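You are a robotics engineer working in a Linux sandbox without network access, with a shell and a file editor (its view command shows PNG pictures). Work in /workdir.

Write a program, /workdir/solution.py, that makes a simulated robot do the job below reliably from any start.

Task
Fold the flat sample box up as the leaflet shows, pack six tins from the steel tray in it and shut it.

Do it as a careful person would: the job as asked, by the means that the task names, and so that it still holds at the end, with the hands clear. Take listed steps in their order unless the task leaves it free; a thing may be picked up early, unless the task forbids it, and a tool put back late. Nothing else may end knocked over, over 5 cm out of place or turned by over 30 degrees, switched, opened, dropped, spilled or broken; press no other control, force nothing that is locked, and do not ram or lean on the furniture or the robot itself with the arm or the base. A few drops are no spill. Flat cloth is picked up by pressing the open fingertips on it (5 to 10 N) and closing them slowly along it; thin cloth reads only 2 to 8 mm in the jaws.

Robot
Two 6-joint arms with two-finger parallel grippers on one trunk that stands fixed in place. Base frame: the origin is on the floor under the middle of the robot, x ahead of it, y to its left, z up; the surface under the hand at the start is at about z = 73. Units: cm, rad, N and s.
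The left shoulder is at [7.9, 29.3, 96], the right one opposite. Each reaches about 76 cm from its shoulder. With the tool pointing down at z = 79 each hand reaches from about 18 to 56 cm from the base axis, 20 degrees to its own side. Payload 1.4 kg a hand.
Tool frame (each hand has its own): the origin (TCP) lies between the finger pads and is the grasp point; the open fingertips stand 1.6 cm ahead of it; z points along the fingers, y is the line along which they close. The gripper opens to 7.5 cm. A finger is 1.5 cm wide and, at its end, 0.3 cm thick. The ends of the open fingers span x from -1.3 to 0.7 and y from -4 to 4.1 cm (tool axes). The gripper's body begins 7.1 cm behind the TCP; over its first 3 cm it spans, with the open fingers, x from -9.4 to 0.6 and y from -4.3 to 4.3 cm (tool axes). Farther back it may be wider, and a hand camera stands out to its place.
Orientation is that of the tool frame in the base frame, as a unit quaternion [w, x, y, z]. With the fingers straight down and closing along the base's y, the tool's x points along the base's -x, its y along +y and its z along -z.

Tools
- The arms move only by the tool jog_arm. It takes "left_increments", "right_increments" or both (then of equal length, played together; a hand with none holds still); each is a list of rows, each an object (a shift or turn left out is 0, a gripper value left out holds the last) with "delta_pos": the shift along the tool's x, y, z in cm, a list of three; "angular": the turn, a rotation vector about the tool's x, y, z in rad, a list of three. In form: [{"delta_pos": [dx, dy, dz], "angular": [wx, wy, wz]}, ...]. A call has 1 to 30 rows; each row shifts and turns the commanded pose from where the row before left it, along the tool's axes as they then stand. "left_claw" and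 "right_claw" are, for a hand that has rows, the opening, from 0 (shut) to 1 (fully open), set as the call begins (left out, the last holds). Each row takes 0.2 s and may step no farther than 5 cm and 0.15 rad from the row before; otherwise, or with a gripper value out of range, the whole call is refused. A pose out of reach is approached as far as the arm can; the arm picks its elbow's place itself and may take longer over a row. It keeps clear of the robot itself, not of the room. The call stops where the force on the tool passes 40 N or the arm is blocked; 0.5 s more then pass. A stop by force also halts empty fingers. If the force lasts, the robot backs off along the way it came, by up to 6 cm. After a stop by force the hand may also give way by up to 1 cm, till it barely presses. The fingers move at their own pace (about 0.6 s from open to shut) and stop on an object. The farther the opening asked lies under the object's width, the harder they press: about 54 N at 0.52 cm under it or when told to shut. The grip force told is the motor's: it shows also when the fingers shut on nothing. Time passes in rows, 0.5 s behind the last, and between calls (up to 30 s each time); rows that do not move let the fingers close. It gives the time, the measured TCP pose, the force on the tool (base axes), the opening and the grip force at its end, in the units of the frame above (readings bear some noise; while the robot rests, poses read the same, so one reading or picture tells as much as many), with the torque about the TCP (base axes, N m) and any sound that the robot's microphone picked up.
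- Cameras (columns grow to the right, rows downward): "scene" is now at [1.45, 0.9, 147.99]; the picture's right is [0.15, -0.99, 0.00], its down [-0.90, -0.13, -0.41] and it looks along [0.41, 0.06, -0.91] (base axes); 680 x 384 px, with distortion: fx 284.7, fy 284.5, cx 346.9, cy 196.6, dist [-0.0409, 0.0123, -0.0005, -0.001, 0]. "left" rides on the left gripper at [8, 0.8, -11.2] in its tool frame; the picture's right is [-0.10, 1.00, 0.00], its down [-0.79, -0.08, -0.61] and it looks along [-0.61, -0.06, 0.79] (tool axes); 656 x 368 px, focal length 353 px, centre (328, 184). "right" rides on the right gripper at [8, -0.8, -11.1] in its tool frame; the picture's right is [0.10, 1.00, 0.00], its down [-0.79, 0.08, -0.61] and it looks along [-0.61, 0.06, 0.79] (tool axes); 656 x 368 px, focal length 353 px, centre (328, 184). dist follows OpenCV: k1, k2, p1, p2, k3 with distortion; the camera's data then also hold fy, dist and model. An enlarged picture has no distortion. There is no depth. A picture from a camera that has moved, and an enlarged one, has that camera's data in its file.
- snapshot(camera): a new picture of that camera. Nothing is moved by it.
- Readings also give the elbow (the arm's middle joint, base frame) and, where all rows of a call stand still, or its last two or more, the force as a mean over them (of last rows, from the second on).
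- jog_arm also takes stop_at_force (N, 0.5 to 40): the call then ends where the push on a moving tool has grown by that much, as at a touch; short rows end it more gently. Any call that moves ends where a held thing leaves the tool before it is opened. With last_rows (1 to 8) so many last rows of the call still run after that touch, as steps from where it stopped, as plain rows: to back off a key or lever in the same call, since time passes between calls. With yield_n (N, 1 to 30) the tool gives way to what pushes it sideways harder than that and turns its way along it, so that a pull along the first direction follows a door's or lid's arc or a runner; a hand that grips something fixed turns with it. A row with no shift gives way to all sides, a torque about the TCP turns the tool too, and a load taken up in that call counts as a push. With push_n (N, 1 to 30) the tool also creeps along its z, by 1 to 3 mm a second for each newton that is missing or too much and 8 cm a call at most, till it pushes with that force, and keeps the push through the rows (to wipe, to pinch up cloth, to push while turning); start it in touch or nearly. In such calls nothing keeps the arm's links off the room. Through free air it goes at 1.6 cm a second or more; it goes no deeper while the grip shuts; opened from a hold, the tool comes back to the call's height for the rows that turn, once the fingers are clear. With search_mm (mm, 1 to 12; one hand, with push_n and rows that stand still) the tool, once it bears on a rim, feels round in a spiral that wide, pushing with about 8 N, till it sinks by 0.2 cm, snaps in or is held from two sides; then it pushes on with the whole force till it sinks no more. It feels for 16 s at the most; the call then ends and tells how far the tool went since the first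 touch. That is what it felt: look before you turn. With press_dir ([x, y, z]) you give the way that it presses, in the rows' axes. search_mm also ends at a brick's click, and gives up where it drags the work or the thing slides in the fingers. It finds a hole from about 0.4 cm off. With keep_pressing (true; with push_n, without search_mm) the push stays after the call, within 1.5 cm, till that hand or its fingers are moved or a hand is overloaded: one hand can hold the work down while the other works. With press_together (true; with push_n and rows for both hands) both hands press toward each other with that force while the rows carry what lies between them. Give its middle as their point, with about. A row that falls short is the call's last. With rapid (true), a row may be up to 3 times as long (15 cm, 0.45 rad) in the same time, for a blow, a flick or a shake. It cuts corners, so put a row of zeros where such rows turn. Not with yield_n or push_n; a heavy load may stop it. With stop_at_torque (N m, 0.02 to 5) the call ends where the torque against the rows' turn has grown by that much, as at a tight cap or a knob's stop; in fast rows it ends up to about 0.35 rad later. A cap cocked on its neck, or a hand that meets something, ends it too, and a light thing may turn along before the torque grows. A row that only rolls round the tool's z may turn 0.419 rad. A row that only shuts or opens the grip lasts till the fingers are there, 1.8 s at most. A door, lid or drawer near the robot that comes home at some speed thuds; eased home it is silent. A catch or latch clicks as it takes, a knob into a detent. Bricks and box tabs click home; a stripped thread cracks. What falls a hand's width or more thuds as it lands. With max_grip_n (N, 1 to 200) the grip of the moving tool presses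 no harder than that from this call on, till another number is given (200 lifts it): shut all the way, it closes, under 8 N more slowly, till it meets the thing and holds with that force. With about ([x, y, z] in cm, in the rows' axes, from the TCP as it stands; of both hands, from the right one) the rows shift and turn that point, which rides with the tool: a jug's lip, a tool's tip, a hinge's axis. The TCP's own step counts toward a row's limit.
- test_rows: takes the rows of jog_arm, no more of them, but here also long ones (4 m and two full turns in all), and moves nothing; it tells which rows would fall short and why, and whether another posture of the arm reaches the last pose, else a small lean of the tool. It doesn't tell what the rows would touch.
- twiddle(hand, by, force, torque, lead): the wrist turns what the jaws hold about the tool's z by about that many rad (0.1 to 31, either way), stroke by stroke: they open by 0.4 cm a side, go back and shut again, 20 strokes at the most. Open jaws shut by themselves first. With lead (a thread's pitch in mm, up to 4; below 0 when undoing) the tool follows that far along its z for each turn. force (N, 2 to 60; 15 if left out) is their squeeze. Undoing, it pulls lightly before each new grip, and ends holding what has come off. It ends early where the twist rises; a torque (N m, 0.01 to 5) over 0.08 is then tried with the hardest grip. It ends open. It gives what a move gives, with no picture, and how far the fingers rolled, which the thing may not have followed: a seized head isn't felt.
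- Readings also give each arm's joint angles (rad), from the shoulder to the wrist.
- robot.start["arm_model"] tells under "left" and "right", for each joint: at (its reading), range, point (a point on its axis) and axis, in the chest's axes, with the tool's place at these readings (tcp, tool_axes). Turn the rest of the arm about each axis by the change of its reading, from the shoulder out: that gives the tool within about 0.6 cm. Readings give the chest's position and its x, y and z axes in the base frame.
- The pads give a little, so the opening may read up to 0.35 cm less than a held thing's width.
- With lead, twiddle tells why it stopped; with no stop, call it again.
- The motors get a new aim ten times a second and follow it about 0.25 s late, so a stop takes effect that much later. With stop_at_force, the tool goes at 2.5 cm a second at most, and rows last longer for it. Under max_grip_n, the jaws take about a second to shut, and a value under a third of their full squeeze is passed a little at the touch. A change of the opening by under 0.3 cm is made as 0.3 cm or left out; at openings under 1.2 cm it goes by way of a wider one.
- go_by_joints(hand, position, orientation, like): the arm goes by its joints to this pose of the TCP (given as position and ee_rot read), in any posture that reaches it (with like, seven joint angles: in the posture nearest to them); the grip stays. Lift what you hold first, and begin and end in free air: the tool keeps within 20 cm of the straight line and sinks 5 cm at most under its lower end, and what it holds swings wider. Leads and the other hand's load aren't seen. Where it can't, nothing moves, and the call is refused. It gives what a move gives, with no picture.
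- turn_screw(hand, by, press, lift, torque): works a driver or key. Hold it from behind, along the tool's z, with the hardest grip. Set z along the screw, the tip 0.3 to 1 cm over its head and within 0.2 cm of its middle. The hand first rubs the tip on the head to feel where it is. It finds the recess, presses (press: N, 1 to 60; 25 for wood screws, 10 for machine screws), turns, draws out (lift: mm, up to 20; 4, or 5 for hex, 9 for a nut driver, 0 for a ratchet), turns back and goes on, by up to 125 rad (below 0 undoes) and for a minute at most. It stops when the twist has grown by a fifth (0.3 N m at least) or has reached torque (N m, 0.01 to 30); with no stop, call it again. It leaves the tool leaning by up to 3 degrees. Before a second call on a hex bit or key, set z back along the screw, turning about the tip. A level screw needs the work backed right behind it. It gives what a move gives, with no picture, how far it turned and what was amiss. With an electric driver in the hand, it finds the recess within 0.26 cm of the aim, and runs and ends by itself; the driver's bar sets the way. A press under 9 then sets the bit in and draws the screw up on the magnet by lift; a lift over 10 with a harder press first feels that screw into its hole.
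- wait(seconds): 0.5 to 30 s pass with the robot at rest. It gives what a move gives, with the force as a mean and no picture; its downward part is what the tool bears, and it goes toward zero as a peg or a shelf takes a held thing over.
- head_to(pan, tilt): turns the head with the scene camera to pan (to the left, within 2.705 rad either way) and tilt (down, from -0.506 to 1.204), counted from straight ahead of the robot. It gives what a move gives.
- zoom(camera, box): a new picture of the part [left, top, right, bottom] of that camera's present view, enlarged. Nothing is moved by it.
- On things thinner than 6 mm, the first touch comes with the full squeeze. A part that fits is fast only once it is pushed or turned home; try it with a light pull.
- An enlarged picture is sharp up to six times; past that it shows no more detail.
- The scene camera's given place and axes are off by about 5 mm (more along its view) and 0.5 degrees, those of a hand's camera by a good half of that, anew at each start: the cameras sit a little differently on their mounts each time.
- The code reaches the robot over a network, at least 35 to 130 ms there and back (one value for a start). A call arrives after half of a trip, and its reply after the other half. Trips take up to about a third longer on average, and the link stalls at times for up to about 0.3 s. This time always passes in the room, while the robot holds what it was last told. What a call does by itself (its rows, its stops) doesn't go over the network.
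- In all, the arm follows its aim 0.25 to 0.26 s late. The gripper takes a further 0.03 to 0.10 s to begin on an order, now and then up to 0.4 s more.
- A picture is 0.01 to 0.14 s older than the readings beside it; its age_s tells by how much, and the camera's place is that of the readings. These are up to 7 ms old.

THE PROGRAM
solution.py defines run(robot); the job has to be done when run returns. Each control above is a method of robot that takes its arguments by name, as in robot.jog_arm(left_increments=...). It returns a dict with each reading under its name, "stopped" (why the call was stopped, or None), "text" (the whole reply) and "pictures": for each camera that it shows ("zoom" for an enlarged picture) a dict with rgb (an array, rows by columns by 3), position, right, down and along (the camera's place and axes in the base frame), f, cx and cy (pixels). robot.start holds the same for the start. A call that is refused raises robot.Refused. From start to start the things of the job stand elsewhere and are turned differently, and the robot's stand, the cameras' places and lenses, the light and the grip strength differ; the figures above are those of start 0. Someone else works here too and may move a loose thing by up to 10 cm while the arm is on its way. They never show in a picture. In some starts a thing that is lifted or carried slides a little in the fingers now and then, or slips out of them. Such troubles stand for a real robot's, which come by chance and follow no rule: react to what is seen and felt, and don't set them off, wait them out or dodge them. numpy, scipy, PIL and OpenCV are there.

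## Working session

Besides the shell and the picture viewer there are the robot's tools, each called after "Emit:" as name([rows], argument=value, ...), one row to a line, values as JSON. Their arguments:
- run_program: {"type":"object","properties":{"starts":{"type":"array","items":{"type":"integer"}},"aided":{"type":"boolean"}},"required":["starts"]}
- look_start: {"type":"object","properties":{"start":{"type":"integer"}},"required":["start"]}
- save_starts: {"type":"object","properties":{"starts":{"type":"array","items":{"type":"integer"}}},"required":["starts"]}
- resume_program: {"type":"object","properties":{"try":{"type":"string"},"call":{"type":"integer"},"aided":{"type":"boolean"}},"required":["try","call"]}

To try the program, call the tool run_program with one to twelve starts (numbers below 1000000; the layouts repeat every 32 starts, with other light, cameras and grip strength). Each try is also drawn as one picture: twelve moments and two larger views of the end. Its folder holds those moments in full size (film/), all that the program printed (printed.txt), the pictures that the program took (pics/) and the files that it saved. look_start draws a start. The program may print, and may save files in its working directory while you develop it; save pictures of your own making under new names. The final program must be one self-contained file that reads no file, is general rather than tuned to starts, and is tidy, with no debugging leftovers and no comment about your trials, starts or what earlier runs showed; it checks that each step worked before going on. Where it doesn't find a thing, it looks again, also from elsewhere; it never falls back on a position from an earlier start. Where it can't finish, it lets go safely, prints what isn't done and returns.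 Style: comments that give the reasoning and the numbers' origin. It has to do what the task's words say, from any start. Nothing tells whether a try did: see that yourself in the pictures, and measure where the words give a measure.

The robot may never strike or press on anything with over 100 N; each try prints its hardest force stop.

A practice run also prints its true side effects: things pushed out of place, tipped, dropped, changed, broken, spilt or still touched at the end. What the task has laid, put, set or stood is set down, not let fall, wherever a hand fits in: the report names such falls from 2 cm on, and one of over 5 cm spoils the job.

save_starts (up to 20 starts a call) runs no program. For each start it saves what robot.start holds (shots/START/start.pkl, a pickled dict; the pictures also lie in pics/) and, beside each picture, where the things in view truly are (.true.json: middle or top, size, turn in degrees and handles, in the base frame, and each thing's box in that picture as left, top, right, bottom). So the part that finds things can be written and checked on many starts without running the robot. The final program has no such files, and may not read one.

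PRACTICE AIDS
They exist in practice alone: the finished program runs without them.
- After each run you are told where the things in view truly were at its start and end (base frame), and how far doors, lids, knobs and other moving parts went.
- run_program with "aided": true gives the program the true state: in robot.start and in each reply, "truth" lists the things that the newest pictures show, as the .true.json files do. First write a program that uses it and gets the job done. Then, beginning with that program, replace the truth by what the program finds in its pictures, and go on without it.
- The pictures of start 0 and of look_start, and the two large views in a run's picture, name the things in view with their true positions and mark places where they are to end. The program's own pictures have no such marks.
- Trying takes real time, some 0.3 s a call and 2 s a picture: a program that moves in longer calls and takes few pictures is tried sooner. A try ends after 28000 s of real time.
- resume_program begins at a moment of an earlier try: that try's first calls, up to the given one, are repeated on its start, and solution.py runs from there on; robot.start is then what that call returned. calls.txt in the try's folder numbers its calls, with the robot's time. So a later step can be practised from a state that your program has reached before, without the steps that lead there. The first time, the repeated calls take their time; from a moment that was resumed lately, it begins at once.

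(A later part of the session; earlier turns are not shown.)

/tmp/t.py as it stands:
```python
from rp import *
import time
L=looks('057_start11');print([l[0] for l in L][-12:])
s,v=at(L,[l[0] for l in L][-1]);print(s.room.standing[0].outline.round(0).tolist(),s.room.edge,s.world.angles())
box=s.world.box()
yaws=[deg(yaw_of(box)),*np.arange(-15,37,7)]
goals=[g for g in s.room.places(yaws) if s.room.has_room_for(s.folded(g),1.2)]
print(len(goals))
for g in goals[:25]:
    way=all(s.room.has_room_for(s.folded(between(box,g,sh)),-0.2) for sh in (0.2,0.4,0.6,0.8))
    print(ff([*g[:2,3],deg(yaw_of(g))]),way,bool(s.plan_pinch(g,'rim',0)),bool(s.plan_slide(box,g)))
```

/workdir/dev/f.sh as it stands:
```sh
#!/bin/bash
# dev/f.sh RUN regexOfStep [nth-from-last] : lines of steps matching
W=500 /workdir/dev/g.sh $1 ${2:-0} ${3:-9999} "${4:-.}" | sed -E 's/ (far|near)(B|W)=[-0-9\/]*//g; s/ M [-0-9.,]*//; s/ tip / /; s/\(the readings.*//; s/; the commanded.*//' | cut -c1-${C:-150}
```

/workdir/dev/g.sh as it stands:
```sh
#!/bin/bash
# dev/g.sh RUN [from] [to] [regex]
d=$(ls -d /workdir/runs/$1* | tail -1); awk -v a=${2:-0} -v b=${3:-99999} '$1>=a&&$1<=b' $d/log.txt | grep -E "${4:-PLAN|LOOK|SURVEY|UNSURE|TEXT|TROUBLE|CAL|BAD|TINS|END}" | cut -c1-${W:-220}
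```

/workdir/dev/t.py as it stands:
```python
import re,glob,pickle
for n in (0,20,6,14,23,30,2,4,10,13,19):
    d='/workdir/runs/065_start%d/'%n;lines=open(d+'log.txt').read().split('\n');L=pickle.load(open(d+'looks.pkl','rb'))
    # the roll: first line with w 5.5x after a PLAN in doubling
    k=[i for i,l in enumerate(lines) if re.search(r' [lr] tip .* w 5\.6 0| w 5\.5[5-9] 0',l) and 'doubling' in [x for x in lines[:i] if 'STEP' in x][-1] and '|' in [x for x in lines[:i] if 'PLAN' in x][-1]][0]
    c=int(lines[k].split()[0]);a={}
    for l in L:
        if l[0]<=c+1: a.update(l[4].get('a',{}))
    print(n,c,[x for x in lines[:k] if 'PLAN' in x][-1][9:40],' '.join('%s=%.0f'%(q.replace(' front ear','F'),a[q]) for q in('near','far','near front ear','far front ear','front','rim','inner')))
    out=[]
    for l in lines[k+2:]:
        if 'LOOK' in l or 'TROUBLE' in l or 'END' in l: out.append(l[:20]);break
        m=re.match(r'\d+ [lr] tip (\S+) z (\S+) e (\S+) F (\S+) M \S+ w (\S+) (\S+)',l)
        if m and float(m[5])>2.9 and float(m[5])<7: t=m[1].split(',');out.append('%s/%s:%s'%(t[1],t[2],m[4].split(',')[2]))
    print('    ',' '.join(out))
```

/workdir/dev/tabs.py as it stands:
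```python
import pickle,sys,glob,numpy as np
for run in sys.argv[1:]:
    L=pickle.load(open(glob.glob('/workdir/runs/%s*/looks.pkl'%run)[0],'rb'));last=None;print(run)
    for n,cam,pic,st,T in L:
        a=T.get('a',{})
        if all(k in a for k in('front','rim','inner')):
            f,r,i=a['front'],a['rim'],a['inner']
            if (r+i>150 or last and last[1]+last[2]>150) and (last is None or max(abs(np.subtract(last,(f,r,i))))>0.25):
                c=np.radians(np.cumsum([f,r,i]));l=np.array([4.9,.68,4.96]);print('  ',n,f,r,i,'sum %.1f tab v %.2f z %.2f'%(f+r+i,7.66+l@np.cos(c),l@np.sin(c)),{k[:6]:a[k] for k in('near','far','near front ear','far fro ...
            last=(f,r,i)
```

```bash
cd /workdir; sed -i "s/k=\[i for i,l in enumerate(lines) if re.search.*/k=[i for i,l in enumerate(lines) if re.search(r' [lr] tip .* w 5\\\\.[4-7]\\\\d* \\\\d\$',l) and 'doubling' in [x for x in lines[:i] if 'STEP' in x][-1] and '|' in [x for x in lines[:i] if 'PLAN' in x][-1] and ' '+l.split()[1] in [x for x in lines[:i] if 'PLAN' in x][-1][:12]][0]/" dev/t.py; python3 dev/t.py
```

```text
0 464 left m0.4 z 0.4,-0.6,-0.7 | at  near=80 far=80 nearF=86 farF=84 front=38 rim=42 inner=17
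     15.1/5.1:4 10.5/6.1:2 8.6/5.7:3 7.9/5.2:3 7.2/4.9:3 6.5/4.3:7 6.6/4.2:8 6.9/3.2:8 485 LOOK l 15/15 w6/
20 347 left m-0.0 z 0.4,-0.6,-0.7 | at near=83 far=79 nearF=84 farF=80 front=35 rim=55 inner=6
     15.2/5.3:2 10.5/6.0:2 8.7/5.7:3 7.7/5.2:4 7.0/4.9:4 6.5/4.2:6 6.8/3.9:6 6.6/3.4:9 6.6/2.9:8 371 LOOK l 20/20 w3/
6 354 left m0.4 z 0.4,-0.6,-0.7 | at  near=81 far=80 nearF=86 farF=85 front=37 rim=32 inner=28
     15.0/5.3:2 10.6/6.1:2 8.5/5.7:3 7.7/5.2:4 7.1/4.8:3 6.4/4.4:5 6.4/4.4:8 7.0/2.9:5 377 LOOK l 22/23 w4/
14 331 left m0.1 z 0.2,-0.7,-0.7 | at  near=81 far=80 nearF=85 farF=84 front=40 rim=48 inner=9
     14.5/5.8:2 10.5/6.0:1 8.4/5.6:3 7.8/5.1:3 7.0/4.8:4 6.5/4.1:6 6.7/3.8:7 6.8/3.1:8 354 LOOK l 33/35 w6/
23 345 left m-0.0 z 0.4,-0.6,-0.7 | at near=81 far=79 nearF=86 farF=83 front=39 rim=51 inner=4
     14.7/5.4:3 10.5/6.0:4 8.5/5.6:3 7.7/5.3:3 7.0/4.9:5 6.4/4.1:7 6.8/3.8:2 6.7/3.9:16 8.4/5.4:-1 8.0/5.2:2 7.1/5.0:5 6.5/4.3:5 6.8/4.0:5 6.7/3.4:14 8.5/5.4:-3 7.9/5.3:2 7.1/4.9:4 6.4/4.1:6 6.6/4.0:4 6.7/3.4:10 6.6/3.1:12 381 LOOK l 26/27 w3/
30 348 left m0.1 z 0.2,-0.7,-0.7 | at  near=80 far=79 nearF=85 farF=77 front=34 rim=51 inner=7
     14.5/5.7:3 10.4/5.9:3 8.5/5.6:3 7.5/5.4:4 6.8/4.9:5 6.9/4.9:5 6.8/3.9:8 6.6/3.5:11 8.4/5.4:-4 7.7/5.3:3 6.9/5.0:4 7.0/4.9:5 6.7/3.9:6 6.7/3.9:15 8.6/5.5:-1 7.7/5.4:4 6.9/4.9:5 6.9/4.9:7 6.7/3.9:6 6.7/3.8:18 6.6/3.7:24 8.6/5.5:-3 7.6/5.3:3 6.9/4.9:5 6.6/4.2:6 6.7/4.1:5 6.5/3.6:15 6.5/3.5:20 391 LOOK l 25/27 w9/
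2 321 left m0.1 z 0.2,-0.7,-0.7 | at  near=82 far=80 nearF=84 farF=83 front=38 rim=54 inner=4
     14.6/5.3:3 10.4/6.1:2 8.4/5.7:2 7.7/5.1:4 7.0/4.8:4 6.7/4.0:5 6.7/3.8:15 8.7/5.3:-3 7.7/5.3:3 7.0/4.8:5 6.6/4.2:6 6.8/3.8:6 6.7/3.4:12 6.5/3.6:2 336 END real=1635
4 321 left m-0.5 z 0.4,-0.6,-0.7 | at near=81 far=80 nearF=85 farF=82 front=40 rim=50 inner=5
     14.7/5.6:3 10.5/6.1:3 8.5/5.8:3 7.7/5.3:3 6.9/5.0:5 7.0/4.9:5 6.8/3.9:7 6.4/3.8:16 8.6/5.6:-1 7.8/5.4:2 7.1/5.0:4 6.5/4.3:5 6.7/3.9:6 6.3/3.9:4 336 END real=1558
10 341 left m-0.0 z 0.4,-0.6,-0.7 | at near=78 far=82 nearF=85 farF=81 front=40 rim=51 inner=4
     14.7/5.2:3 10.6/6.0:2 8.5/5.6:3 7.7/5.3:3 7.0/5.0:6 6.3/4.4:7 6.8/3.7:6 6.4/4.2:4 350 END real=1629
13 381 left m-0.7 z 0.4,-0.6,-0.7 | at near=81 far=81 nearF=86 farF=85 front=34 rim=58 inner=4
     14.7/5.3:2 10.5/6.1:2 8.6/5.7:2 7.8/5.1:3 6.9/5.0:4 6.4/4.4:7 6.7/4.0:7 6.5/3.8:18 8.5/5.4:-3 8.0/5.3:2 7.0/4.9:4 6.3/4.4:7 6.7/3.9:5 6.5/3.8:17 8.6/5.3:-3 7.9/5.3:2 7.1/4.9:3 6.4/4.4:6 6.8/3.9:7 6.6/3.8:18 8.6/5.2:-3 7.8/5.4:1 7.1/4.9:4 6.5/4.4:8 6.8/3.8:7 6.6/3.9:18 6.6/3.5:27 8.6/5.2:-1 410 TROUBLE the ears
19 311 left m0.1 z 0.2,-0.7,-0.7 | at  near=81 far=81 nearF=86 farF=81 front=37 rim=57 inner=9
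     14.4/5.5:3 10.4/6.2:3 8.4/5.6:4 7.9/5.0:3 6.9/4.8:4 6.5/4.1:6 6.6/4.0:6 6.6/3.7:15 8.5/5.3:-4 7.8/5.3:3 7.0/4.8:4 6.6/4.2:4 6.7/4.0:6 6.5/3.7:16 8.4/5.2:-3 7.9/5.3:2 7.2/4.8:4 6.6/4.1:5 6.8/3.9:5 6.7/3.8:15 6.6/3.6:23 8.5/5.2:-0 7.8/5.3:3 7.1/4.7:3 6.6/4.1:5 6.8/3.8:5 6.7/3.7:14 6.7/3.6:23 6.8/3.3:26 354 LOOK l 45/54 w18
```

```bash
cd /workdir; for n in 0 2 4 6 9 10 13 14 19 20 23 30; do echo -n "$n: "; grep -E "TEXT.*force on" runs/065_start$n/log.txt | awk '{printf "%s ",$1}'; echo; done; C=170 dev/f.sh 065_start0 20 62 | grep -v -E "TINS|SURVEY|check"
```

```text
0: 34 54 72 88 106 122 513 542 
2: 60 
4: 
6: 35 141 
9: 37 54 
10: 31 
13: 162 
14: 
19: 
20: 
23: 126 
30: 540 563 564 586 
20 r 1.8,-2.3,-0.0 z -0.00,-0.01,-1.00 e -2.1,1.4,0.6 F -6,4,12 w 0.0 38
21 r 3.8,-4.9,-0.1 z -0.00,-0.00,-1.00 e -2.1,1.4,0.7 F -7,5,12 w 0.0 37
22 r 0.1,0.3,3.0 z 0.00,0.00,-1.00 e 0.1,0.1,-0.1 F 5,-0,-1 w 0.0 37
23 r -15.8,-21.6,24.1 z -0.00,-0.00,-1.00 e -0.0,-0.2,-0.4 F -3,1,-3 w 0.0 37
27 PLAN near right along 0 flip 1 skew 0 back 2.1 top 44
28 r -11.3,0.0,1.5 z 0.04,0.01,-1.00 e -0.1,-0.0,-0.2 F 2,-0,-1 w 7.46 0
30 r -11.3,0.1,0.7 z 0.04,0.01,-1.00 e -0.1,-0.0,-0.0 F -2,1,1 w 7.46 0
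31 r -11.4,0.1,0.0 z 0.04,0.01,-1.00 e -0.2,-0.0,-0.1 F -1,1,2 w 7.46 0
32 r -11.4,0.0,-0.0 z 0.04,0.01,-1.00 e -0.1,-0.0,0.1 F -6,1,12 w 7.46 0
33 r -12.1,0.1,-0.2 z 0.01,0.00,-1.00 e 1.8,-1.1,0.4 F 3,1,25 w 7.46 0
34 TEXT ['stopped in row 1 (right hand): the force on the tool passed its limit at 40 N 
34 r -11.3,0.0,-0.0 z 0.04,0.00,-1.00 e 0.0,0.0,0.0 F -2,2,12 w 6.79 0
34 TROUBLE stopped in row 1 (right hand): the force on the tool passed its limit at 40 N 
35 r -11.6,-0.0,-0.0 z 0.03,-0.00,-1.00 e -0.3,-0.0,-0.0 F -2,3,15 w 7.49 0
36 r -12.0,-0.2,4.7 z 0.02,-0.00,-1.00 e -0.6,-0.2,-0.3 F 1,-1,-3 w 7.49 0
37 r -14.0,-22.9,24.2 z -0.02,0.00,-1.00 e -0.1,-0.2,-0.2 F 3,-2,1 w 7.49 0
41 STEP raising the near side t=55 real=145
41 PLAN near right along 0 flip 1 skew 0 back 2.1 top 44
42 r -11.9,0.2,1.3 z 0.02,0.00,-1.00 e -0.6,0.1,-0.3 F -3,0,1 w 7.49 0
43 r -11.3,0.1,1.6 z 0.03,0.01,-1.00 e -0.0,0.1,-0.1 F 1,-0,-2 w 7.49 0
45 r -11.2,-0.0,0.8 z 0.04,0.00,-1.00 e 0.1,-0.1,0.0 F -0,0,2 w 7.49 0
46 r -11.2,-0.1,0.1 z 0.04,0.00,-1.00 e 0.1,-0.1,0.1 F 0,1,2 w 7.49 0
47 r -11.2,-0.1,0.0 z 0.04,0.00,-1.00 e 0.1,-0.1,0.1 F -4,2,5 w 7.49 0
48 r -11.2,-0.1,-0.0 z 0.04,0.00,-1.00 e 0.0,-0.1,0.3 F -4,2,13 w 7.49 0
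49 r -11.9,-0.1,-0.2 z 0.02,-0.00,-1.00 e 2.0,-1.2,0.6 F 5,1,24 w 7.49 0
50 r -11.7,-0.1,-0.1 z 0.01,-0.00,-1.00 e 1.9,-1.2,0.6 F -2,1,22 w 7.49 0
51 r -11.9,-0.1,-0.2 z 0.00,-0.00,-1.00 e 1.9,-1.2,0.6 F -1,1,24 w 7.49 0
52 r -11.8,-0.1,-0.2 z 0.02,0.00,-1.00 e 2.0,-1.2,0.6 F 4,2,25 w 7.49 0
53 r -11.9,-0.1,-0.2 z 0.01,0.00,-1.00 e 2.0,-1.2,0.6 F -1,0,22 w 7.49 0
54 TEXT ['stopped in row 1 (right hand): the force on the tool passed its limit at 40 N 
54 r -11.1,-0.0,0.0 z 0.04,-0.00,-1.00 e 0.0,0.0,0.0 F 3,1,6 w 6.96 2
54 TROUBLE stopped in row 1 (right hand): the force on the tool passed its limit at 40 N 
55 r -11.3,-0.1,0.0 z 0.03,-0.00,-1.00 e -0.2,-0.0,-0.0 F 0,3,5 w 7.46 0
56 r -11.6,-0.1,4.7 z 0.02,-0.00,-1.00 e -0.3,-0.0,-0.3 F 0,1,-3 w 7.46 0
57 r -13.8,-22.9,24.2 z -0.02,0.00,-1.00 e 0.0,-0.2,-0.2 F -5,4,-3 w 7.46 0
61 STEP raising the near side t=77 real=201
61 PLAN near right along 0 flip 1 skew 0 back 2.1 top 46
62 r -11.7,0.1,1.7 z 0.02,0.01,-1.00 e -0.5,-0.0,-0.2 F -0,2,2 w 7.46 0
```

```bash
cd /workdir; for a in "2 60" "6 141" "13 162" "23 126" "0 513" "0 542"; do set -- $a; C=120 dev/f.sh 065_start$1 0 $2 'PLAN' | tail -1;  C=120 dev/f.sh 065_start$1 $(($2-3)) $2 ' tip |TEXT'; done
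```

```text
52 PLAN near right along 0 flip 1 skew 0 back 3.0 top 120
57 r -10.5,0.2,0.4 z -0.03,0.01,-1.00 e -0.0,0.1,0.3 F -2,1,8 w 7.49 0
58 r -10.6,0.2,0.2 z -0.04,0.01,-1.00 e 1.3,-0.8,0.8 F -2,-0,23 w 7.49 0
59 r -10.5,0.2,0.2 z -0.03,0.01,-1.00 e 1.5,-0.8,0.7 F 0,1,20 w 6.76 5
60 r -8.1,0.3,0.9 z -0.48,0.01,-0.88 e -3.6,-1.9,2.8 F -2,-1,25 w 3.34 0
134 PLAN far right along 0 flip -1 skew 0 back 2.9 top 120
138 r 10.5,0.1,0.4 z 0.04,-0.01,-1.00 e -0.0,-0.0,0.1 F -2,-1,3 w 7.51 0
139 r 10.4,0.1,0.3 z 0.04,-0.01,-1.00 e -0.1,0.0,0.5 F -0,1,7 w 7.51 0
140 r 10.4,0.0,0.0 z 0.03,-0.01,-1.00 e -0.4,-1.1,1.4 F -4,-0,21 w 7.51 0
141 TEXT ['stopped in row 1 (right hand): the force on the tool passed its limit at 40 N 
141 r 10.2,-0.2,0.4 z 0.03,-0.02,-1.00 e 0.0,0.0,0.0 F 1,0,2 w 6.89 0
153 PLAN far right along 0 flip -1 skew 0 back 4.5 top 138
159 r 8.8,-0.1,0.4 z 0.03,-0.01,-1.00 e -0.3,-1.3,1.4 F -3,-0,21 w 7.5 0
160 r 7.6,-0.0,0.3 z 0.03,-0.00,-1.00 e 0.3,-1.3,1.5 F -1,-0,22 w 5.03 0
161 r 6.2,-0.1,1.2 z 0.61,-0.00,-0.79 e 5.1,-0.5,4.0 F -3,-0,27 w 4.95 0
162 TEXT ['stopped in row 2 (right hand): the force on the tool passed its limit at 40 N 
162 r 7.3,-0.2,2.3 z 0.66,-0.01,-0.75 e 0.0,0.0,0.0 F 0,-0,3 w 4.0 1
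118 PLAN far right along 0 flip -1 skew 0 back 2.9 top 120
123 r 10.6,-0.1,0.3 z 0.03,-0.00,-1.00 e 0.1,-0.1,0.4 F -1,0,7 w 7.45 0
124 r 10.5,0.0,-0.1 z 0.03,0.00,-1.00 e -0.3,-1.1,1.3 F -3,1,22 w 7.45 0
125 r 10.4,0.1,-0.0 z 0.03,0.01,-1.00 e -0.5,-1.1,1.3 F 1,0,21 w 6.69 4
126 TEXT ['stopped in row 2 (right hand): the force on the tool passed its limit at 40 N 
126 r 10.4,-0.1,0.3 z 0.03,-0.00,-1.00 e 0.0,0.0,0.0 F 0,-0,2 w 6.29 0
498 PLAN far wing right along -21.3 flip 1 skew 0 back 3.0 top 52
510 r 9.8,-21.7,-0.6 z -0.04,-0.01,-1.00 e -1.2,1.4,1.7 F -4,2,23 w 7.49 0
511 r 9.7,-21.7,-0.6 z -0.05,-0.01,-1.00 e -1.2,1.4,1.8 F 2,-1,22 w 7.24 13
512 r 8.1,-21.5,0.8 z 0.47,-0.01,-0.88 e 3.2,0.2,2.6 F -4,2,27 w 6.19 7
513 TEXT ['stopped in row 1 (right hand): the force on the tool passed its limit at 40 N 
513 r 8.8,-21.4,1.6 z 0.50,-0.00,-0.86 e 0.0,0.0,0.0 F 0,1,4 w 5.88 0
533 PLAN far wing right along -21.3 flip -1 skew 0 back 4.3 top 172
539 r 8.2,-21.6,0.1 z 0.03,-0.01,-1.00 e -0.4,-0.3,0.6 F -5,3,9 w 7.49 0
540 r 8.2,-21.4,-0.1 z 0.03,-0.00,-1.00 e -0.5,-1.3,1.5 F -1,0,21 w 7.49 0
541 r 6.9,-21.4,-0.2 z 0.03,-0.01,-1.00 e 0.1,-1.6,1.6 F -2,0,22 w 5.0 5
542 TEXT ['stopped in row 7 (right hand): the force on the tool passed its limit at 43 N 
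542 r 6.8,-21.7,1.6 z 0.60,-0.02,-0.80 e 0.0,0.0,0.0 F 0,1,5 w 4.93 2
```

```bash
cd /workdir; cat dev/src/a_geom.py | head -30; sed -n 1,117p dev/src/b_card.py; cat dev/ed.py
```

```text
import re
from contextlib import suppress
from copy import copy
from itertools import islice, permutations, product

import cv2
import numpy as np
from scipy.optimize import linear_sum_assignment
from scipy.spatial.distance import cdist
from scipy.spatial.transform import Rotation

X, Y, Z = np.eye(3)
rad, deg = np.radians, np.degrees


def unit(v):
    v = np.asarray(v, float)
    return v / np.linalg.norm(v, axis=-1, keepdims=True)


def rot(v):
    """Rotation matrix of a rotation vector."""
    angle = float(np.linalg.norm(v))
    if angle < 1e-12:
        return np.eye(3)
    x, y, z = np.asarray(v) / angle
    k = np.array([[0, -z, y], [z, 0, -x], [-y, x, 0]])
    return np.eye(3) + np.sin(angle) * k + (1 - np.cos(angle)) * k @ k




# ---------------------------------------------------------------- the card
# Box frame: the origin is under the middle of the floor panel, v (its y) runs
# toward the front wall, u (its x) toward the "far" side, z up. The net was
# measured in rectified, enlarged pictures of the flat box (cm).
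CARD = 0.3
SIDE_U, SIDE_TOP = 9.65, 14.62
EAR_V, WALL_V = 7.33, 7.66
RIM_V, INNER_V, INNER_END = 12.56, 13.24, 17.9
WING_U, FLAP_V, FLAP_END = 9.21, -26.9, -31.1
TIN_RADIUS, TIN_HEIGHT = 2.3, 2.2


class Slab:
    """A convex outline between two heights."""

    def __init__(self, outline, low, high):
        self.outline, self.low, self.high = np.array(outline, float), low, high
        self.ends = np.roll(self.outline, -1, axis=0)
        along = unit(self.ends - self.outline)
        area = np.sum(self.outline[:, 0] * self.ends[:, 1] - self.outline[:, 1] * self.ends[:, 0])
        self.normals = np.sign(area) * np.column_stack([along[:, 1], -along[:, 0]])
        self.offsets = np.sum(self.outline * self.normals, 1)

    def outside(self, points):
        """How far points lie outside the outline."""
        return (points[..., :2] @ self.normals.T - self.offsets).max(-1)

    def distance(self, points):
        side, over = self.outside(points), np.maximum(self.low - points[..., 2], points[..., 2] - self.high)
        return np.where((side > 0) & (over > 0), np.hypot(side, over), np.maximum(side, over))


class Drum(Slab):
    """The body of a tin that stands upright."""

    def __init__(self, middle):
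        self.middle, self.low, self.high = middle, middle[2] - TIN_HEIGHT / 2, middle[2] + TIN_HEIGHT / 2

    def outside(self, points):
        return np.linalg.norm(points[..., :2] - self.middle[:2], axis=-1) - TIN_RADIUS

    def corners(self):
        return np.array([self.middle + rot(Z * angle) @ [TIN_RADIUS + 0.2, 0, z * TIN_HEIGHT / 2]
                         for angle in rad(np.arange(0, 360, 30)) for z in (1, -1)])


class Panel(Slab):
    """A rigid piece of the net, hinged to its parent along a crease."""

    def __init__(self, parent, pivot, outward, outline, creases):
        super().__init__(outline, 0, CARD)
        self.parent = parent
        self.pivot = np.array([*pivot, CARD / 2])
        self.outward = np.array([*outward, 0.0])
        self.axis = np.cross(self.outward, Z)  # a positive turn lifts the panel
        self.cuts = [cut for i, cut in enumerate(zip(self.outline, self.ends, self.normals)) if i not in creases]


def build_net():
    def band(w0, v0, w1, v1):
        return [(w0, v0), (w1, v1), (-w1, v1), (-w0, v0)]

    net = {"floor": Panel(None, (0, 0), (1, 0), band(SIDE_U, -WALL_V, SIDE_U, WALL_V), (0, 1, 2, 3))}
    net["front"] = Panel("floor", (0, WALL_V), (0, 1), band(9.87, WALL_V, 9.87, RIM_V), (1, 3))
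    net["rim"] = Panel("front", (0, RIM_V), (0, 1), band(9.45, RIM_V, 9.4, INNER_V), (1, 3))
    net["inner"] = Panel("rim", (0, INNER_V), (0, 1), band(9.4, INNER_V, 9.08, INNER_END), (1, 3))
    net["back"] = Panel("floor", (0, -WALL_V), (0, -1), band(9.72, -WALL_V, 9.72, -RIM_V), (1, 3))
    net["lid"] = Panel("back", (0, -RIM_V), (0, -1), band(9.3, -RIM_V, 9.3, FLAP_V), (0, 1, 2, 3))
    net["flap"] = Panel("lid", (0, FLAP_V), (0, -1), band(8.7, FLAP_V, 7.72, FLAP_END), (3,))
    wing = [(WING_U, -13.35), (10.1, -13.55), (10.7, -13.95), (11.8, -15.05), (12.6, -16.3),
            (13.35, -17.8), (13.35, -24.75), (WING_U, -26.45)]
    for name, s in (("far", 1), ("near", -1)):
        side = [(SIDE_U, -EAR_V), (SIDE_TOP, -EAR_V), (SIDE_TOP, EAR_V), (SIDE_U, EAR_V)]
        net[name] = Panel("floor", (s * SIDE_U, 0), (s, 0), np.multiply(side, (s, 1)), (0, 2, 3))
        ear = [(10.05, EAR_V), (14.43, EAR_V), (14.43, 11.15), (13.4, 13.15), (10.05, 13.15)]
        for end, e in (("front", 1), ("back", -1)):
            net[f"{name} {end} ear"] = Panel(name, (0, e * EAR_V), (0, e), np.multiply(ear, (s, e)), (0,))
        net[f"{name} wing"] = Panel("lid", (s * WING_U, 0), (s, 0), np.multiply(wing, (s, 1)), (7,))
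    # The inner wall's free edge carries two tabs, and the floor two slots for them.
    for a, b, v in ((-9.08, -7.3, INNER_END), (-6.9, -3.8, 18.2), (-3.4, 3.4, INNER_END),
                    (3.8, 6.9, 18.2), (7.3, 9.08, INNER_END)):
        net["inner"].cuts.append((np.array([a, v]), np.array([b, v]), np.array([0.0, 1.0])))
    for s in (1, -1):
        for v, n in ((6.7, 1.0), (7.2, -1.0)):
            net["floor"].cuts.append((np.array([s * 3.7, v]), np.array([s * 7.0, v]), np.array([0.0, n])))
    return net


NET = build_net()
CREASES = [name for name in NET if name != "floor"]


def panel_frames(angles, base=np.eye(4)):
    """For each panel, the motion that takes it from the flat net to its place."""
    frames = {"floor": base}
    for name in CREASES:
        panel = NET[name]
        frames[name] = frames[panel.parent] @ turn_about(panel.pivot, rad(angles.get(name, 0.0)) * panel.axis)
    return frames


def cut_samples(pitch=0.5):
    """Points on the cut edges, on both faces: panel, place, outward direction, face's normal."""
    rows = []
    for k, panel in enumerate(NET.values()):
        for a, b, n in panel.cuts:
            count = max(1, int(np.linalg.norm(b - a) / pitch))
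            for t in (np.arange(count) + 0.5) / count:
                for z, face in ((CARD, 1), (0, -1)):
                    rows.append([k, *(a + t * (b - a)), z, *n, 0, 0, 0, face])
    rows = np.array(rows)
    return rows[:, 0].astype(int), rows[:, 1:4], rows[:, 4:7], rows[:, 7:10]


CUT_PANEL, CUT_POINT, CUT_OUT, CUT_FACE = cut_samples()
class F:
    def __init__(s,name): s.p='/workdir/dev/src/'+name+'.py';s.s=open(s.p).read()
    def sub(s,a,b):
        assert s.s.count(a)==1,(a,s.s.count(a));s.s=s.s.replace(a,b);s.save();return s
    def cut(s,a,b,new):
        i=s.s.index(a);j=s.s.index(b,i) if b else len(s.s);s.s=s.s[:i]+new+s.s[j:];s.save();return s
    def save(s): open(s.p,'w').write(s.s)
```

```bash
cd /workdir; for a in "0 473 485" "20 358 371" "6 364 377" "14 341 354"; do set -- $a; echo == $1; C=110 dev/f.sh 065_start$1 $2 $3 ' l tip |TEXT' | cut -d' ' -f1,3-; done; python3 dev/tabs.py 065_start0 065_start20 065_start6 065_start14 | cut -c1-70
```

```text
== 0
473 0.2,6.9,3.2 z 0.38,-0.28,-0.88 e 0.7,-1.8,1.3 F -3,4,8 w 3.5 2
474 0.1,7.3,2.4 z 0.39,0.00,-0.92 e 0.8,-2.0,0.5 F -2,5,5 w 1.99 2
475 0.3,7.3,2.7 z 0.38,0.00,-0.92 e 0.3,0.0,-0.0 F -5,9,1 w 0.84 54
476 0.3,7.2,2.8 z 0.39,-0.28,-0.88 e 0.3,-0.2,0.1 F 2,-5,1 w 1.61 15
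477 0.1,7.2,2.7 z 0.38,-0.01,-0.93 e 0.1,-0.0,0.1 F 4,-7,4 w 0.84 49
478 0.3,7.2,2.7 z 0.39,-0.28,-0.88 e 0.2,-0.1,0.1 F 1,-3,3 w 1.57 15
479 0.2,7.4,2.6 z 0.38,-0.00,-0.92 e 0.3,0.0,-0.0 F -6,11,2 w 0.88 53
480 0.2,7.2,2.6 z 0.39,-0.28,-0.88 e 0.3,-0.2,0.0 F 3,-7,1 w 1.61 15
481 ['heard: click, click']
481 0.2,7.4,2.6 z 0.38,-0.00,-0.93 e 0.2,0.0,0.0 F 0,-0,2 w 0.88 54
483 0.1,7.4,2.5 z 0.38,0.00,-0.93 e 0.1,0.0,-0.1 F -3,7,1 w 7.49 0
484 -1.9,7.4,6.7 z 0.37,0.00,-0.93 e -0.0,0.1,-0.6 F 1,-0,-1 w 7.49 0
== 20
358 0.2,7.0,2.6 z 0.39,-0.12,-0.92 e 1.0,-2.6,1.1 F -0,-2,7 w 1.99 12
359 0.3,6.7,2.8 z 0.39,-0.13,-0.91 e 0.3,-0.6,0.2 F 2,-4,2 w 1.82 52
360 0.2,7.0,3.0 z 0.39,-0.38,-0.84 e 0.2,-0.3,0.3 F -0,-3,2 w 1.91 59
361 0.2,7.0,3.0 z 0.39,-0.12,-0.91 e 0.2,-0.3,0.4 F 3,-5,5 w 1.19 56
362 0.1,7.1,3.1 z 0.39,-0.38,-0.84 e 0.1,-0.2,0.5 F 0,-5,7 w 1.78 60
363 0.4,7.1,3.0 z 0.40,-0.12,-0.91 e 0.3,-0.2,0.5 F -3,2,4 w 1.06 55
364 0.2,7.1,3.0 z 0.39,-0.38,-0.84 e 0.1,-0.3,0.4 F -4,5,5 w 1.93 16
365 0.2,7.0,3.1 z 0.39,-0.13,-0.91 e 0.2,-0.3,0.5 F -1,4,4 w 1.13 59
366 0.1,7.0,3.2 z 0.39,-0.38,-0.84 e 0.1,-0.2,0.5 F 2,-6,10 w 1.73 57
367 0.2,7.1,3.2 z 0.40,-0.12,-0.91 e 0.2,-0.2,0.5 F -2,2,5 w 1.06 56
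369 0.1,7.5,2.9 z 0.39,-0.10,-0.91 e 0.1,0.2,0.3 F 3,-5,-1 w 7.5 0
370 -2.1,7.8,7.0 z 0.37,-0.12,-0.92 e -0.2,-0.1,-0.3 F 1,-0,-2 w 7.5 0
== 6
364 0.1,7.3,2.6 z 0.38,0.00,-0.92 e 1.0,-2.1,0.5 F -2,5,5 w 1.96 2
365 0.1,7.3,2.8 z 0.38,0.00,-0.92 e 0.2,0.0,0.1 F 0,-1,5 w 0.85 52
366 0.3,7.0,2.9 z 0.38,-0.28,-0.88 e 0.3,-0.2,0.2 F 1,-4,5 w 1.58 14
367 0.2,7.3,2.7 z 0.37,-0.00,-0.93 e 0.2,-0.0,0.1 F -2,5,4 w 0.85 44
368 0.3,7.1,2.7 z 0.38,-0.28,-0.88 e 0.3,-0.2,0.1 F 1,-4,5 w 1.62 12
369 0.2,7.4,2.6 z 0.37,0.00,-0.93 e 0.2,0.0,0.0 F -4,8,2 w 0.86 40
370 0.3,7.1,2.7 z 0.38,-0.28,-0.88 e 0.3,-0.2,0.1 F 2,-6,3 w 1.6 15
371 0.2,7.3,2.6 z 0.38,0.00,-0.92 e 0.2,0.0,-0.0 F -5,9,2 w 0.86 49
372 0.2,7.1,2.6 z 0.38,-0.28,-0.88 e 0.3,-0.2,0.0 F 1,-5,3 w 1.64 13
373 0.2,7.3,2.6 z 0.37,0.01,-0.93 e 0.3,0.0,0.0 F -4,10,2 w 0.85 45
375 0.3,7.2,2.5 z 0.38,0.00,-0.93 e 0.3,-0.1,-0.1 F -3,7,0 w 7.51 0
376 -1.7,7.2,6.7 z 0.37,0.00,-0.93 e 0.2,-0.1,-0.6 F 0,-0,-3 w 7.51 0
== 14
341 0.1,7.6,2.3 z 0.22,-0.10,-0.97 e 0.4,-1.7,0.9 F -5,6,5 w 1.95 9
342 0.1,7.2,2.6 z 0.22,-0.12,-0.97 e 0.1,-0.1,0.0 F -6,9,-3 w 1.82 44
343 0.2,7.3,2.7 z 0.22,-0.39,-0.89 e 0.2,-0.0,0.2 F 4,-10,2 w 1.85 49
344 -0.1,7.5,2.8 z 0.20,-0.11,-0.97 e -0.0,0.2,0.2 F -5,10,0 w 1.15 50
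345 0.0,7.3,3.0 z 0.22,-0.40,-0.89 e 0.1,-0.1,0.4 F 4,-6,6 w 1.73 46
346 0.0,7.6,2.9 z 0.22,-0.11,-0.97 e 0.0,0.3,0.2 F 4,-8,3 w 1.0 49
347 -0.0,7.3,2.9 z 0.21,-0.39,-0.90 e 0.1,-0.0,0.4 F -1,1,4 w 1.8 11
348 -0.0,7.6,2.9 z 0.21,-0.11,-0.97 e -0.0,0.3,0.3 F -5,8,2 w 1.02 47
349 -0.0,7.3,3.0 z 0.21,-0.40,-0.89 e 0.0,-0.0,0.4 F 4,-5,6 w 1.8 12
350 -0.2,7.6,2.9 z 0.21,-0.11,-0.97 e -0.1,0.3,0.3 F 4,-6,5 w 1.02 46
352 -0.0,7.5,2.5 z 0.22,-0.11,-0.97 e -0.0,0.2,-0.0 F 3,-6,-0 w 7.47 0
353 -0.9,7.9,7.4 z 0.22,-0.12,-0.97 e 0.1,-0.0,-0.0 F 5,-9,-0 w 7.47 0
065_start0
   485 89.5 80.2 98.8 sum 268.5 tab v 6.90 z 0.06 {'near': 88.8, 'near
   498 89.4 90.0 89.2 sum 268.6 tab v 6.91 z -0.05 {'near': 89.3, 'far
   655 89.4 89.7 89.4 sum 268.5 tab v 6.90 z -0.05 {'near': 89.2, 'far
   877 89.4 88.4 90.8 sum 268.6 tab v 6.91 z -0.03 {'far': 89.5, 'near
065_start20
   371 89.6 75.5 103.4 sum 268.5 tab v 6.91 z 0.12 {'far': 90.1, 'near
   383 89.4 92.4 86.7 sum 268.5 tab v 6.90 z -0.08 {'near': 89.7, 'far
   741 90.4 91.9 87.3 sum 269.6 tab v 6.91 z -0.09 {'near': 89.5, 'far
   751 89.4 91.9 87.2 sum 268.5 tab v 6.90 z -0.07 {}
   768 89.4 91.5 87.7 sum 268.6 tab v 6.91 z -0.07 {'far': 89.6, 'near
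065_start6
   377 89.8 69.6 108.8 sum 268.2 tab v 6.88 z 0.18 {'near': 88.3, 'nea
   391 89.8 69.8 108.2 sum 267.8 tab v 6.85 z 0.18 {'near': 88.3, 'far
   408 89.7 69.9 107.7 sum 267.3 tab v 6.81 z 0.18 {'near': 88.3, 'far
   426 89.7 70.0 107.2 sum 266.9 tab v 6.78 z 0.18 {'near': 88.3, 'far
   558 51.4 42.2 65.8 sum 159.4 tab v 6.03 z 6.25 {'near': 82.9, 'far'
   830 -0.0 59.1 102.1 sum 161.2 tab v 8.21 z 2.18 {'near f': 86.0, 'f
065_start14
   354 89.7 70.0 106.9 sum 266.6 tab v 6.75 z 0.18 {'near': 90.0, 'nea
   366 89.6 70.2 106.3 sum 266.1 tab v 6.72 z 0.19 {'near': 89.8, 'far
   382 89.5 70.3 105.9 sum 265.7 tab v 6.69 z 0.19 {'near': 89.6, 'far
   398 89.5 70.3 105.5 sum 265.3 tab v 6.66 z 0.19 {'near': 89.4, 'far
   525 50.9 50.0 64.1 sum 165.0 tab v 5.83 z 5.75 {'near': 84.5, 'far'
```

```bash
cd /workdir; W=200 dev/g.sh 065_start20 358 367 ' l tip ' | cut -d' ' -f1,4-;  W=200 dev/g.sh 065_start14 342 347 ' l tip ' | cut -d' ' -f1,4-; python3 dev/tabs.py 065_start23 065_start30 | cut -c1-50 | head -12; cat runs/065_start20/printed.txt | head -20
```

```text
358 0.2,7.0,2.6 z 0.39,-0.12,-0.92 e 1.0,-2.6,1.1 F -0,-2,7 M -0.17,0.01,0.05 w 1.99 12
359 0.3,6.7,2.8 z 0.39,-0.13,-0.91 e 0.3,-0.6,0.2 F 2,-4,2 M -0.45,-0.10,-0.01 w 1.82 52
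360 0.2,7.0,3.0 z 0.39,-0.38,-0.84 e 0.2,-0.3,0.3 F -0,-3,2 M 1.52,0.27,-0.05 w 1.91 59
361 0.2,7.0,3.0 z 0.39,-0.12,-0.91 e 0.2,-0.3,0.4 F 3,-5,5 M 0.03,-0.02,-0.12 w 1.19 56
362 0.1,7.1,3.1 z 0.39,-0.38,-0.84 e 0.1,-0.2,0.5 F 0,-5,7 M 1.56,0.34,0.08 w 1.78 60
363 0.4,7.1,3.0 z 0.40,-0.12,-0.91 e 0.3,-0.2,0.5 F -3,2,4 M 1.20,0.07,-0.03 w 1.06 55
364 0.2,7.1,3.0 z 0.39,-0.38,-0.84 e 0.1,-0.3,0.4 F -4,5,5 M 0.35,-0.32,-0.03 w 1.93 16
365 0.2,7.0,3.1 z 0.39,-0.13,-0.91 e 0.2,-0.3,0.5 F -1,4,4 M 0.43,0.03,-0.10 w 1.13 59
366 0.1,7.0,3.2 z 0.39,-0.38,-0.84 e 0.1,-0.2,0.5 F 2,-6,10 M 1.62,0.42,-0.05 w 1.73 57
367 0.2,7.1,3.2 z 0.40,-0.12,-0.91 e 0.2,-0.2,0.5 F -2,2,5 M 1.23,0.41,-0.03 w 1.06 56
342 0.1,7.2,2.6 z 0.22,-0.12,-0.97 e 0.1,-0.1,0.0 F -6,9,-3 M -0.40,-0.07,-0.03 w 1.82 44
343 0.2,7.3,2.7 z 0.22,-0.39,-0.89 e 0.2,-0.0,0.2 F 4,-10,2 M 1.38,0.00,-0.16 w 1.85 49
344 -0.1,7.5,2.8 z 0.20,-0.11,-0.97 e -0.0,0.2,0.2 F -5,10,0 M -0.15,-0.04,0.03 w 1.15 50
345 0.0,7.3,3.0 z 0.22,-0.40,-0.89 e 0.1,-0.1,0.4 F 4,-6,6 M 1.31,0.27,-0.22 w 1.73 46
346 0.0,7.6,2.9 z 0.22,-0.11,-0.97 e 0.0,0.3,0.2 F 4,-8,3 M 1.13,0.18,-0.12 w 1.0 49
347 -0.0,7.3,2.9 z 0.21,-0.39,-0.90 e 0.1,-0.0,0.4 F -1,1,4 M 0.31,-0.17,-0.03 w 1.8 11
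065_start23
   381 89.3 71.1 102.9 sum 263.3 tab v 6.50 z 0.20
   393 89.2 72.0 101.0 sum 262.2 tab v 6.41 z 0.20
   409 89.1 73.0 99.0 sum 261.1 tab v 6.32 z 0.21 
   421 89.0 74.0 97.3 sum 260.3 tab v 6.26 z 0.21 
   553 50.2 52.1 61.5 sum 163.8 tab v 5.89 z 5.81 
065_start30
   391 89.8 69.7 108.3 sum 267.8 tab v 6.85 z 0.18
   402 89.7 70.0 107.8 sum 267.5 tab v 6.83 z 0.18
   426 89.7 70.1 107.4 sum 267.2 tab v 6.81 z 0.18
   449 89.6 70.1 107.0 sum 266.7 tab v 6.77 z 0.18
   603 49.0 48.7 62.8 sum 160.5 tab v 6.11 z 6.03 
While shutting the lid: the box is not as it was.
The box is folded, holds six tins and is shut.
```

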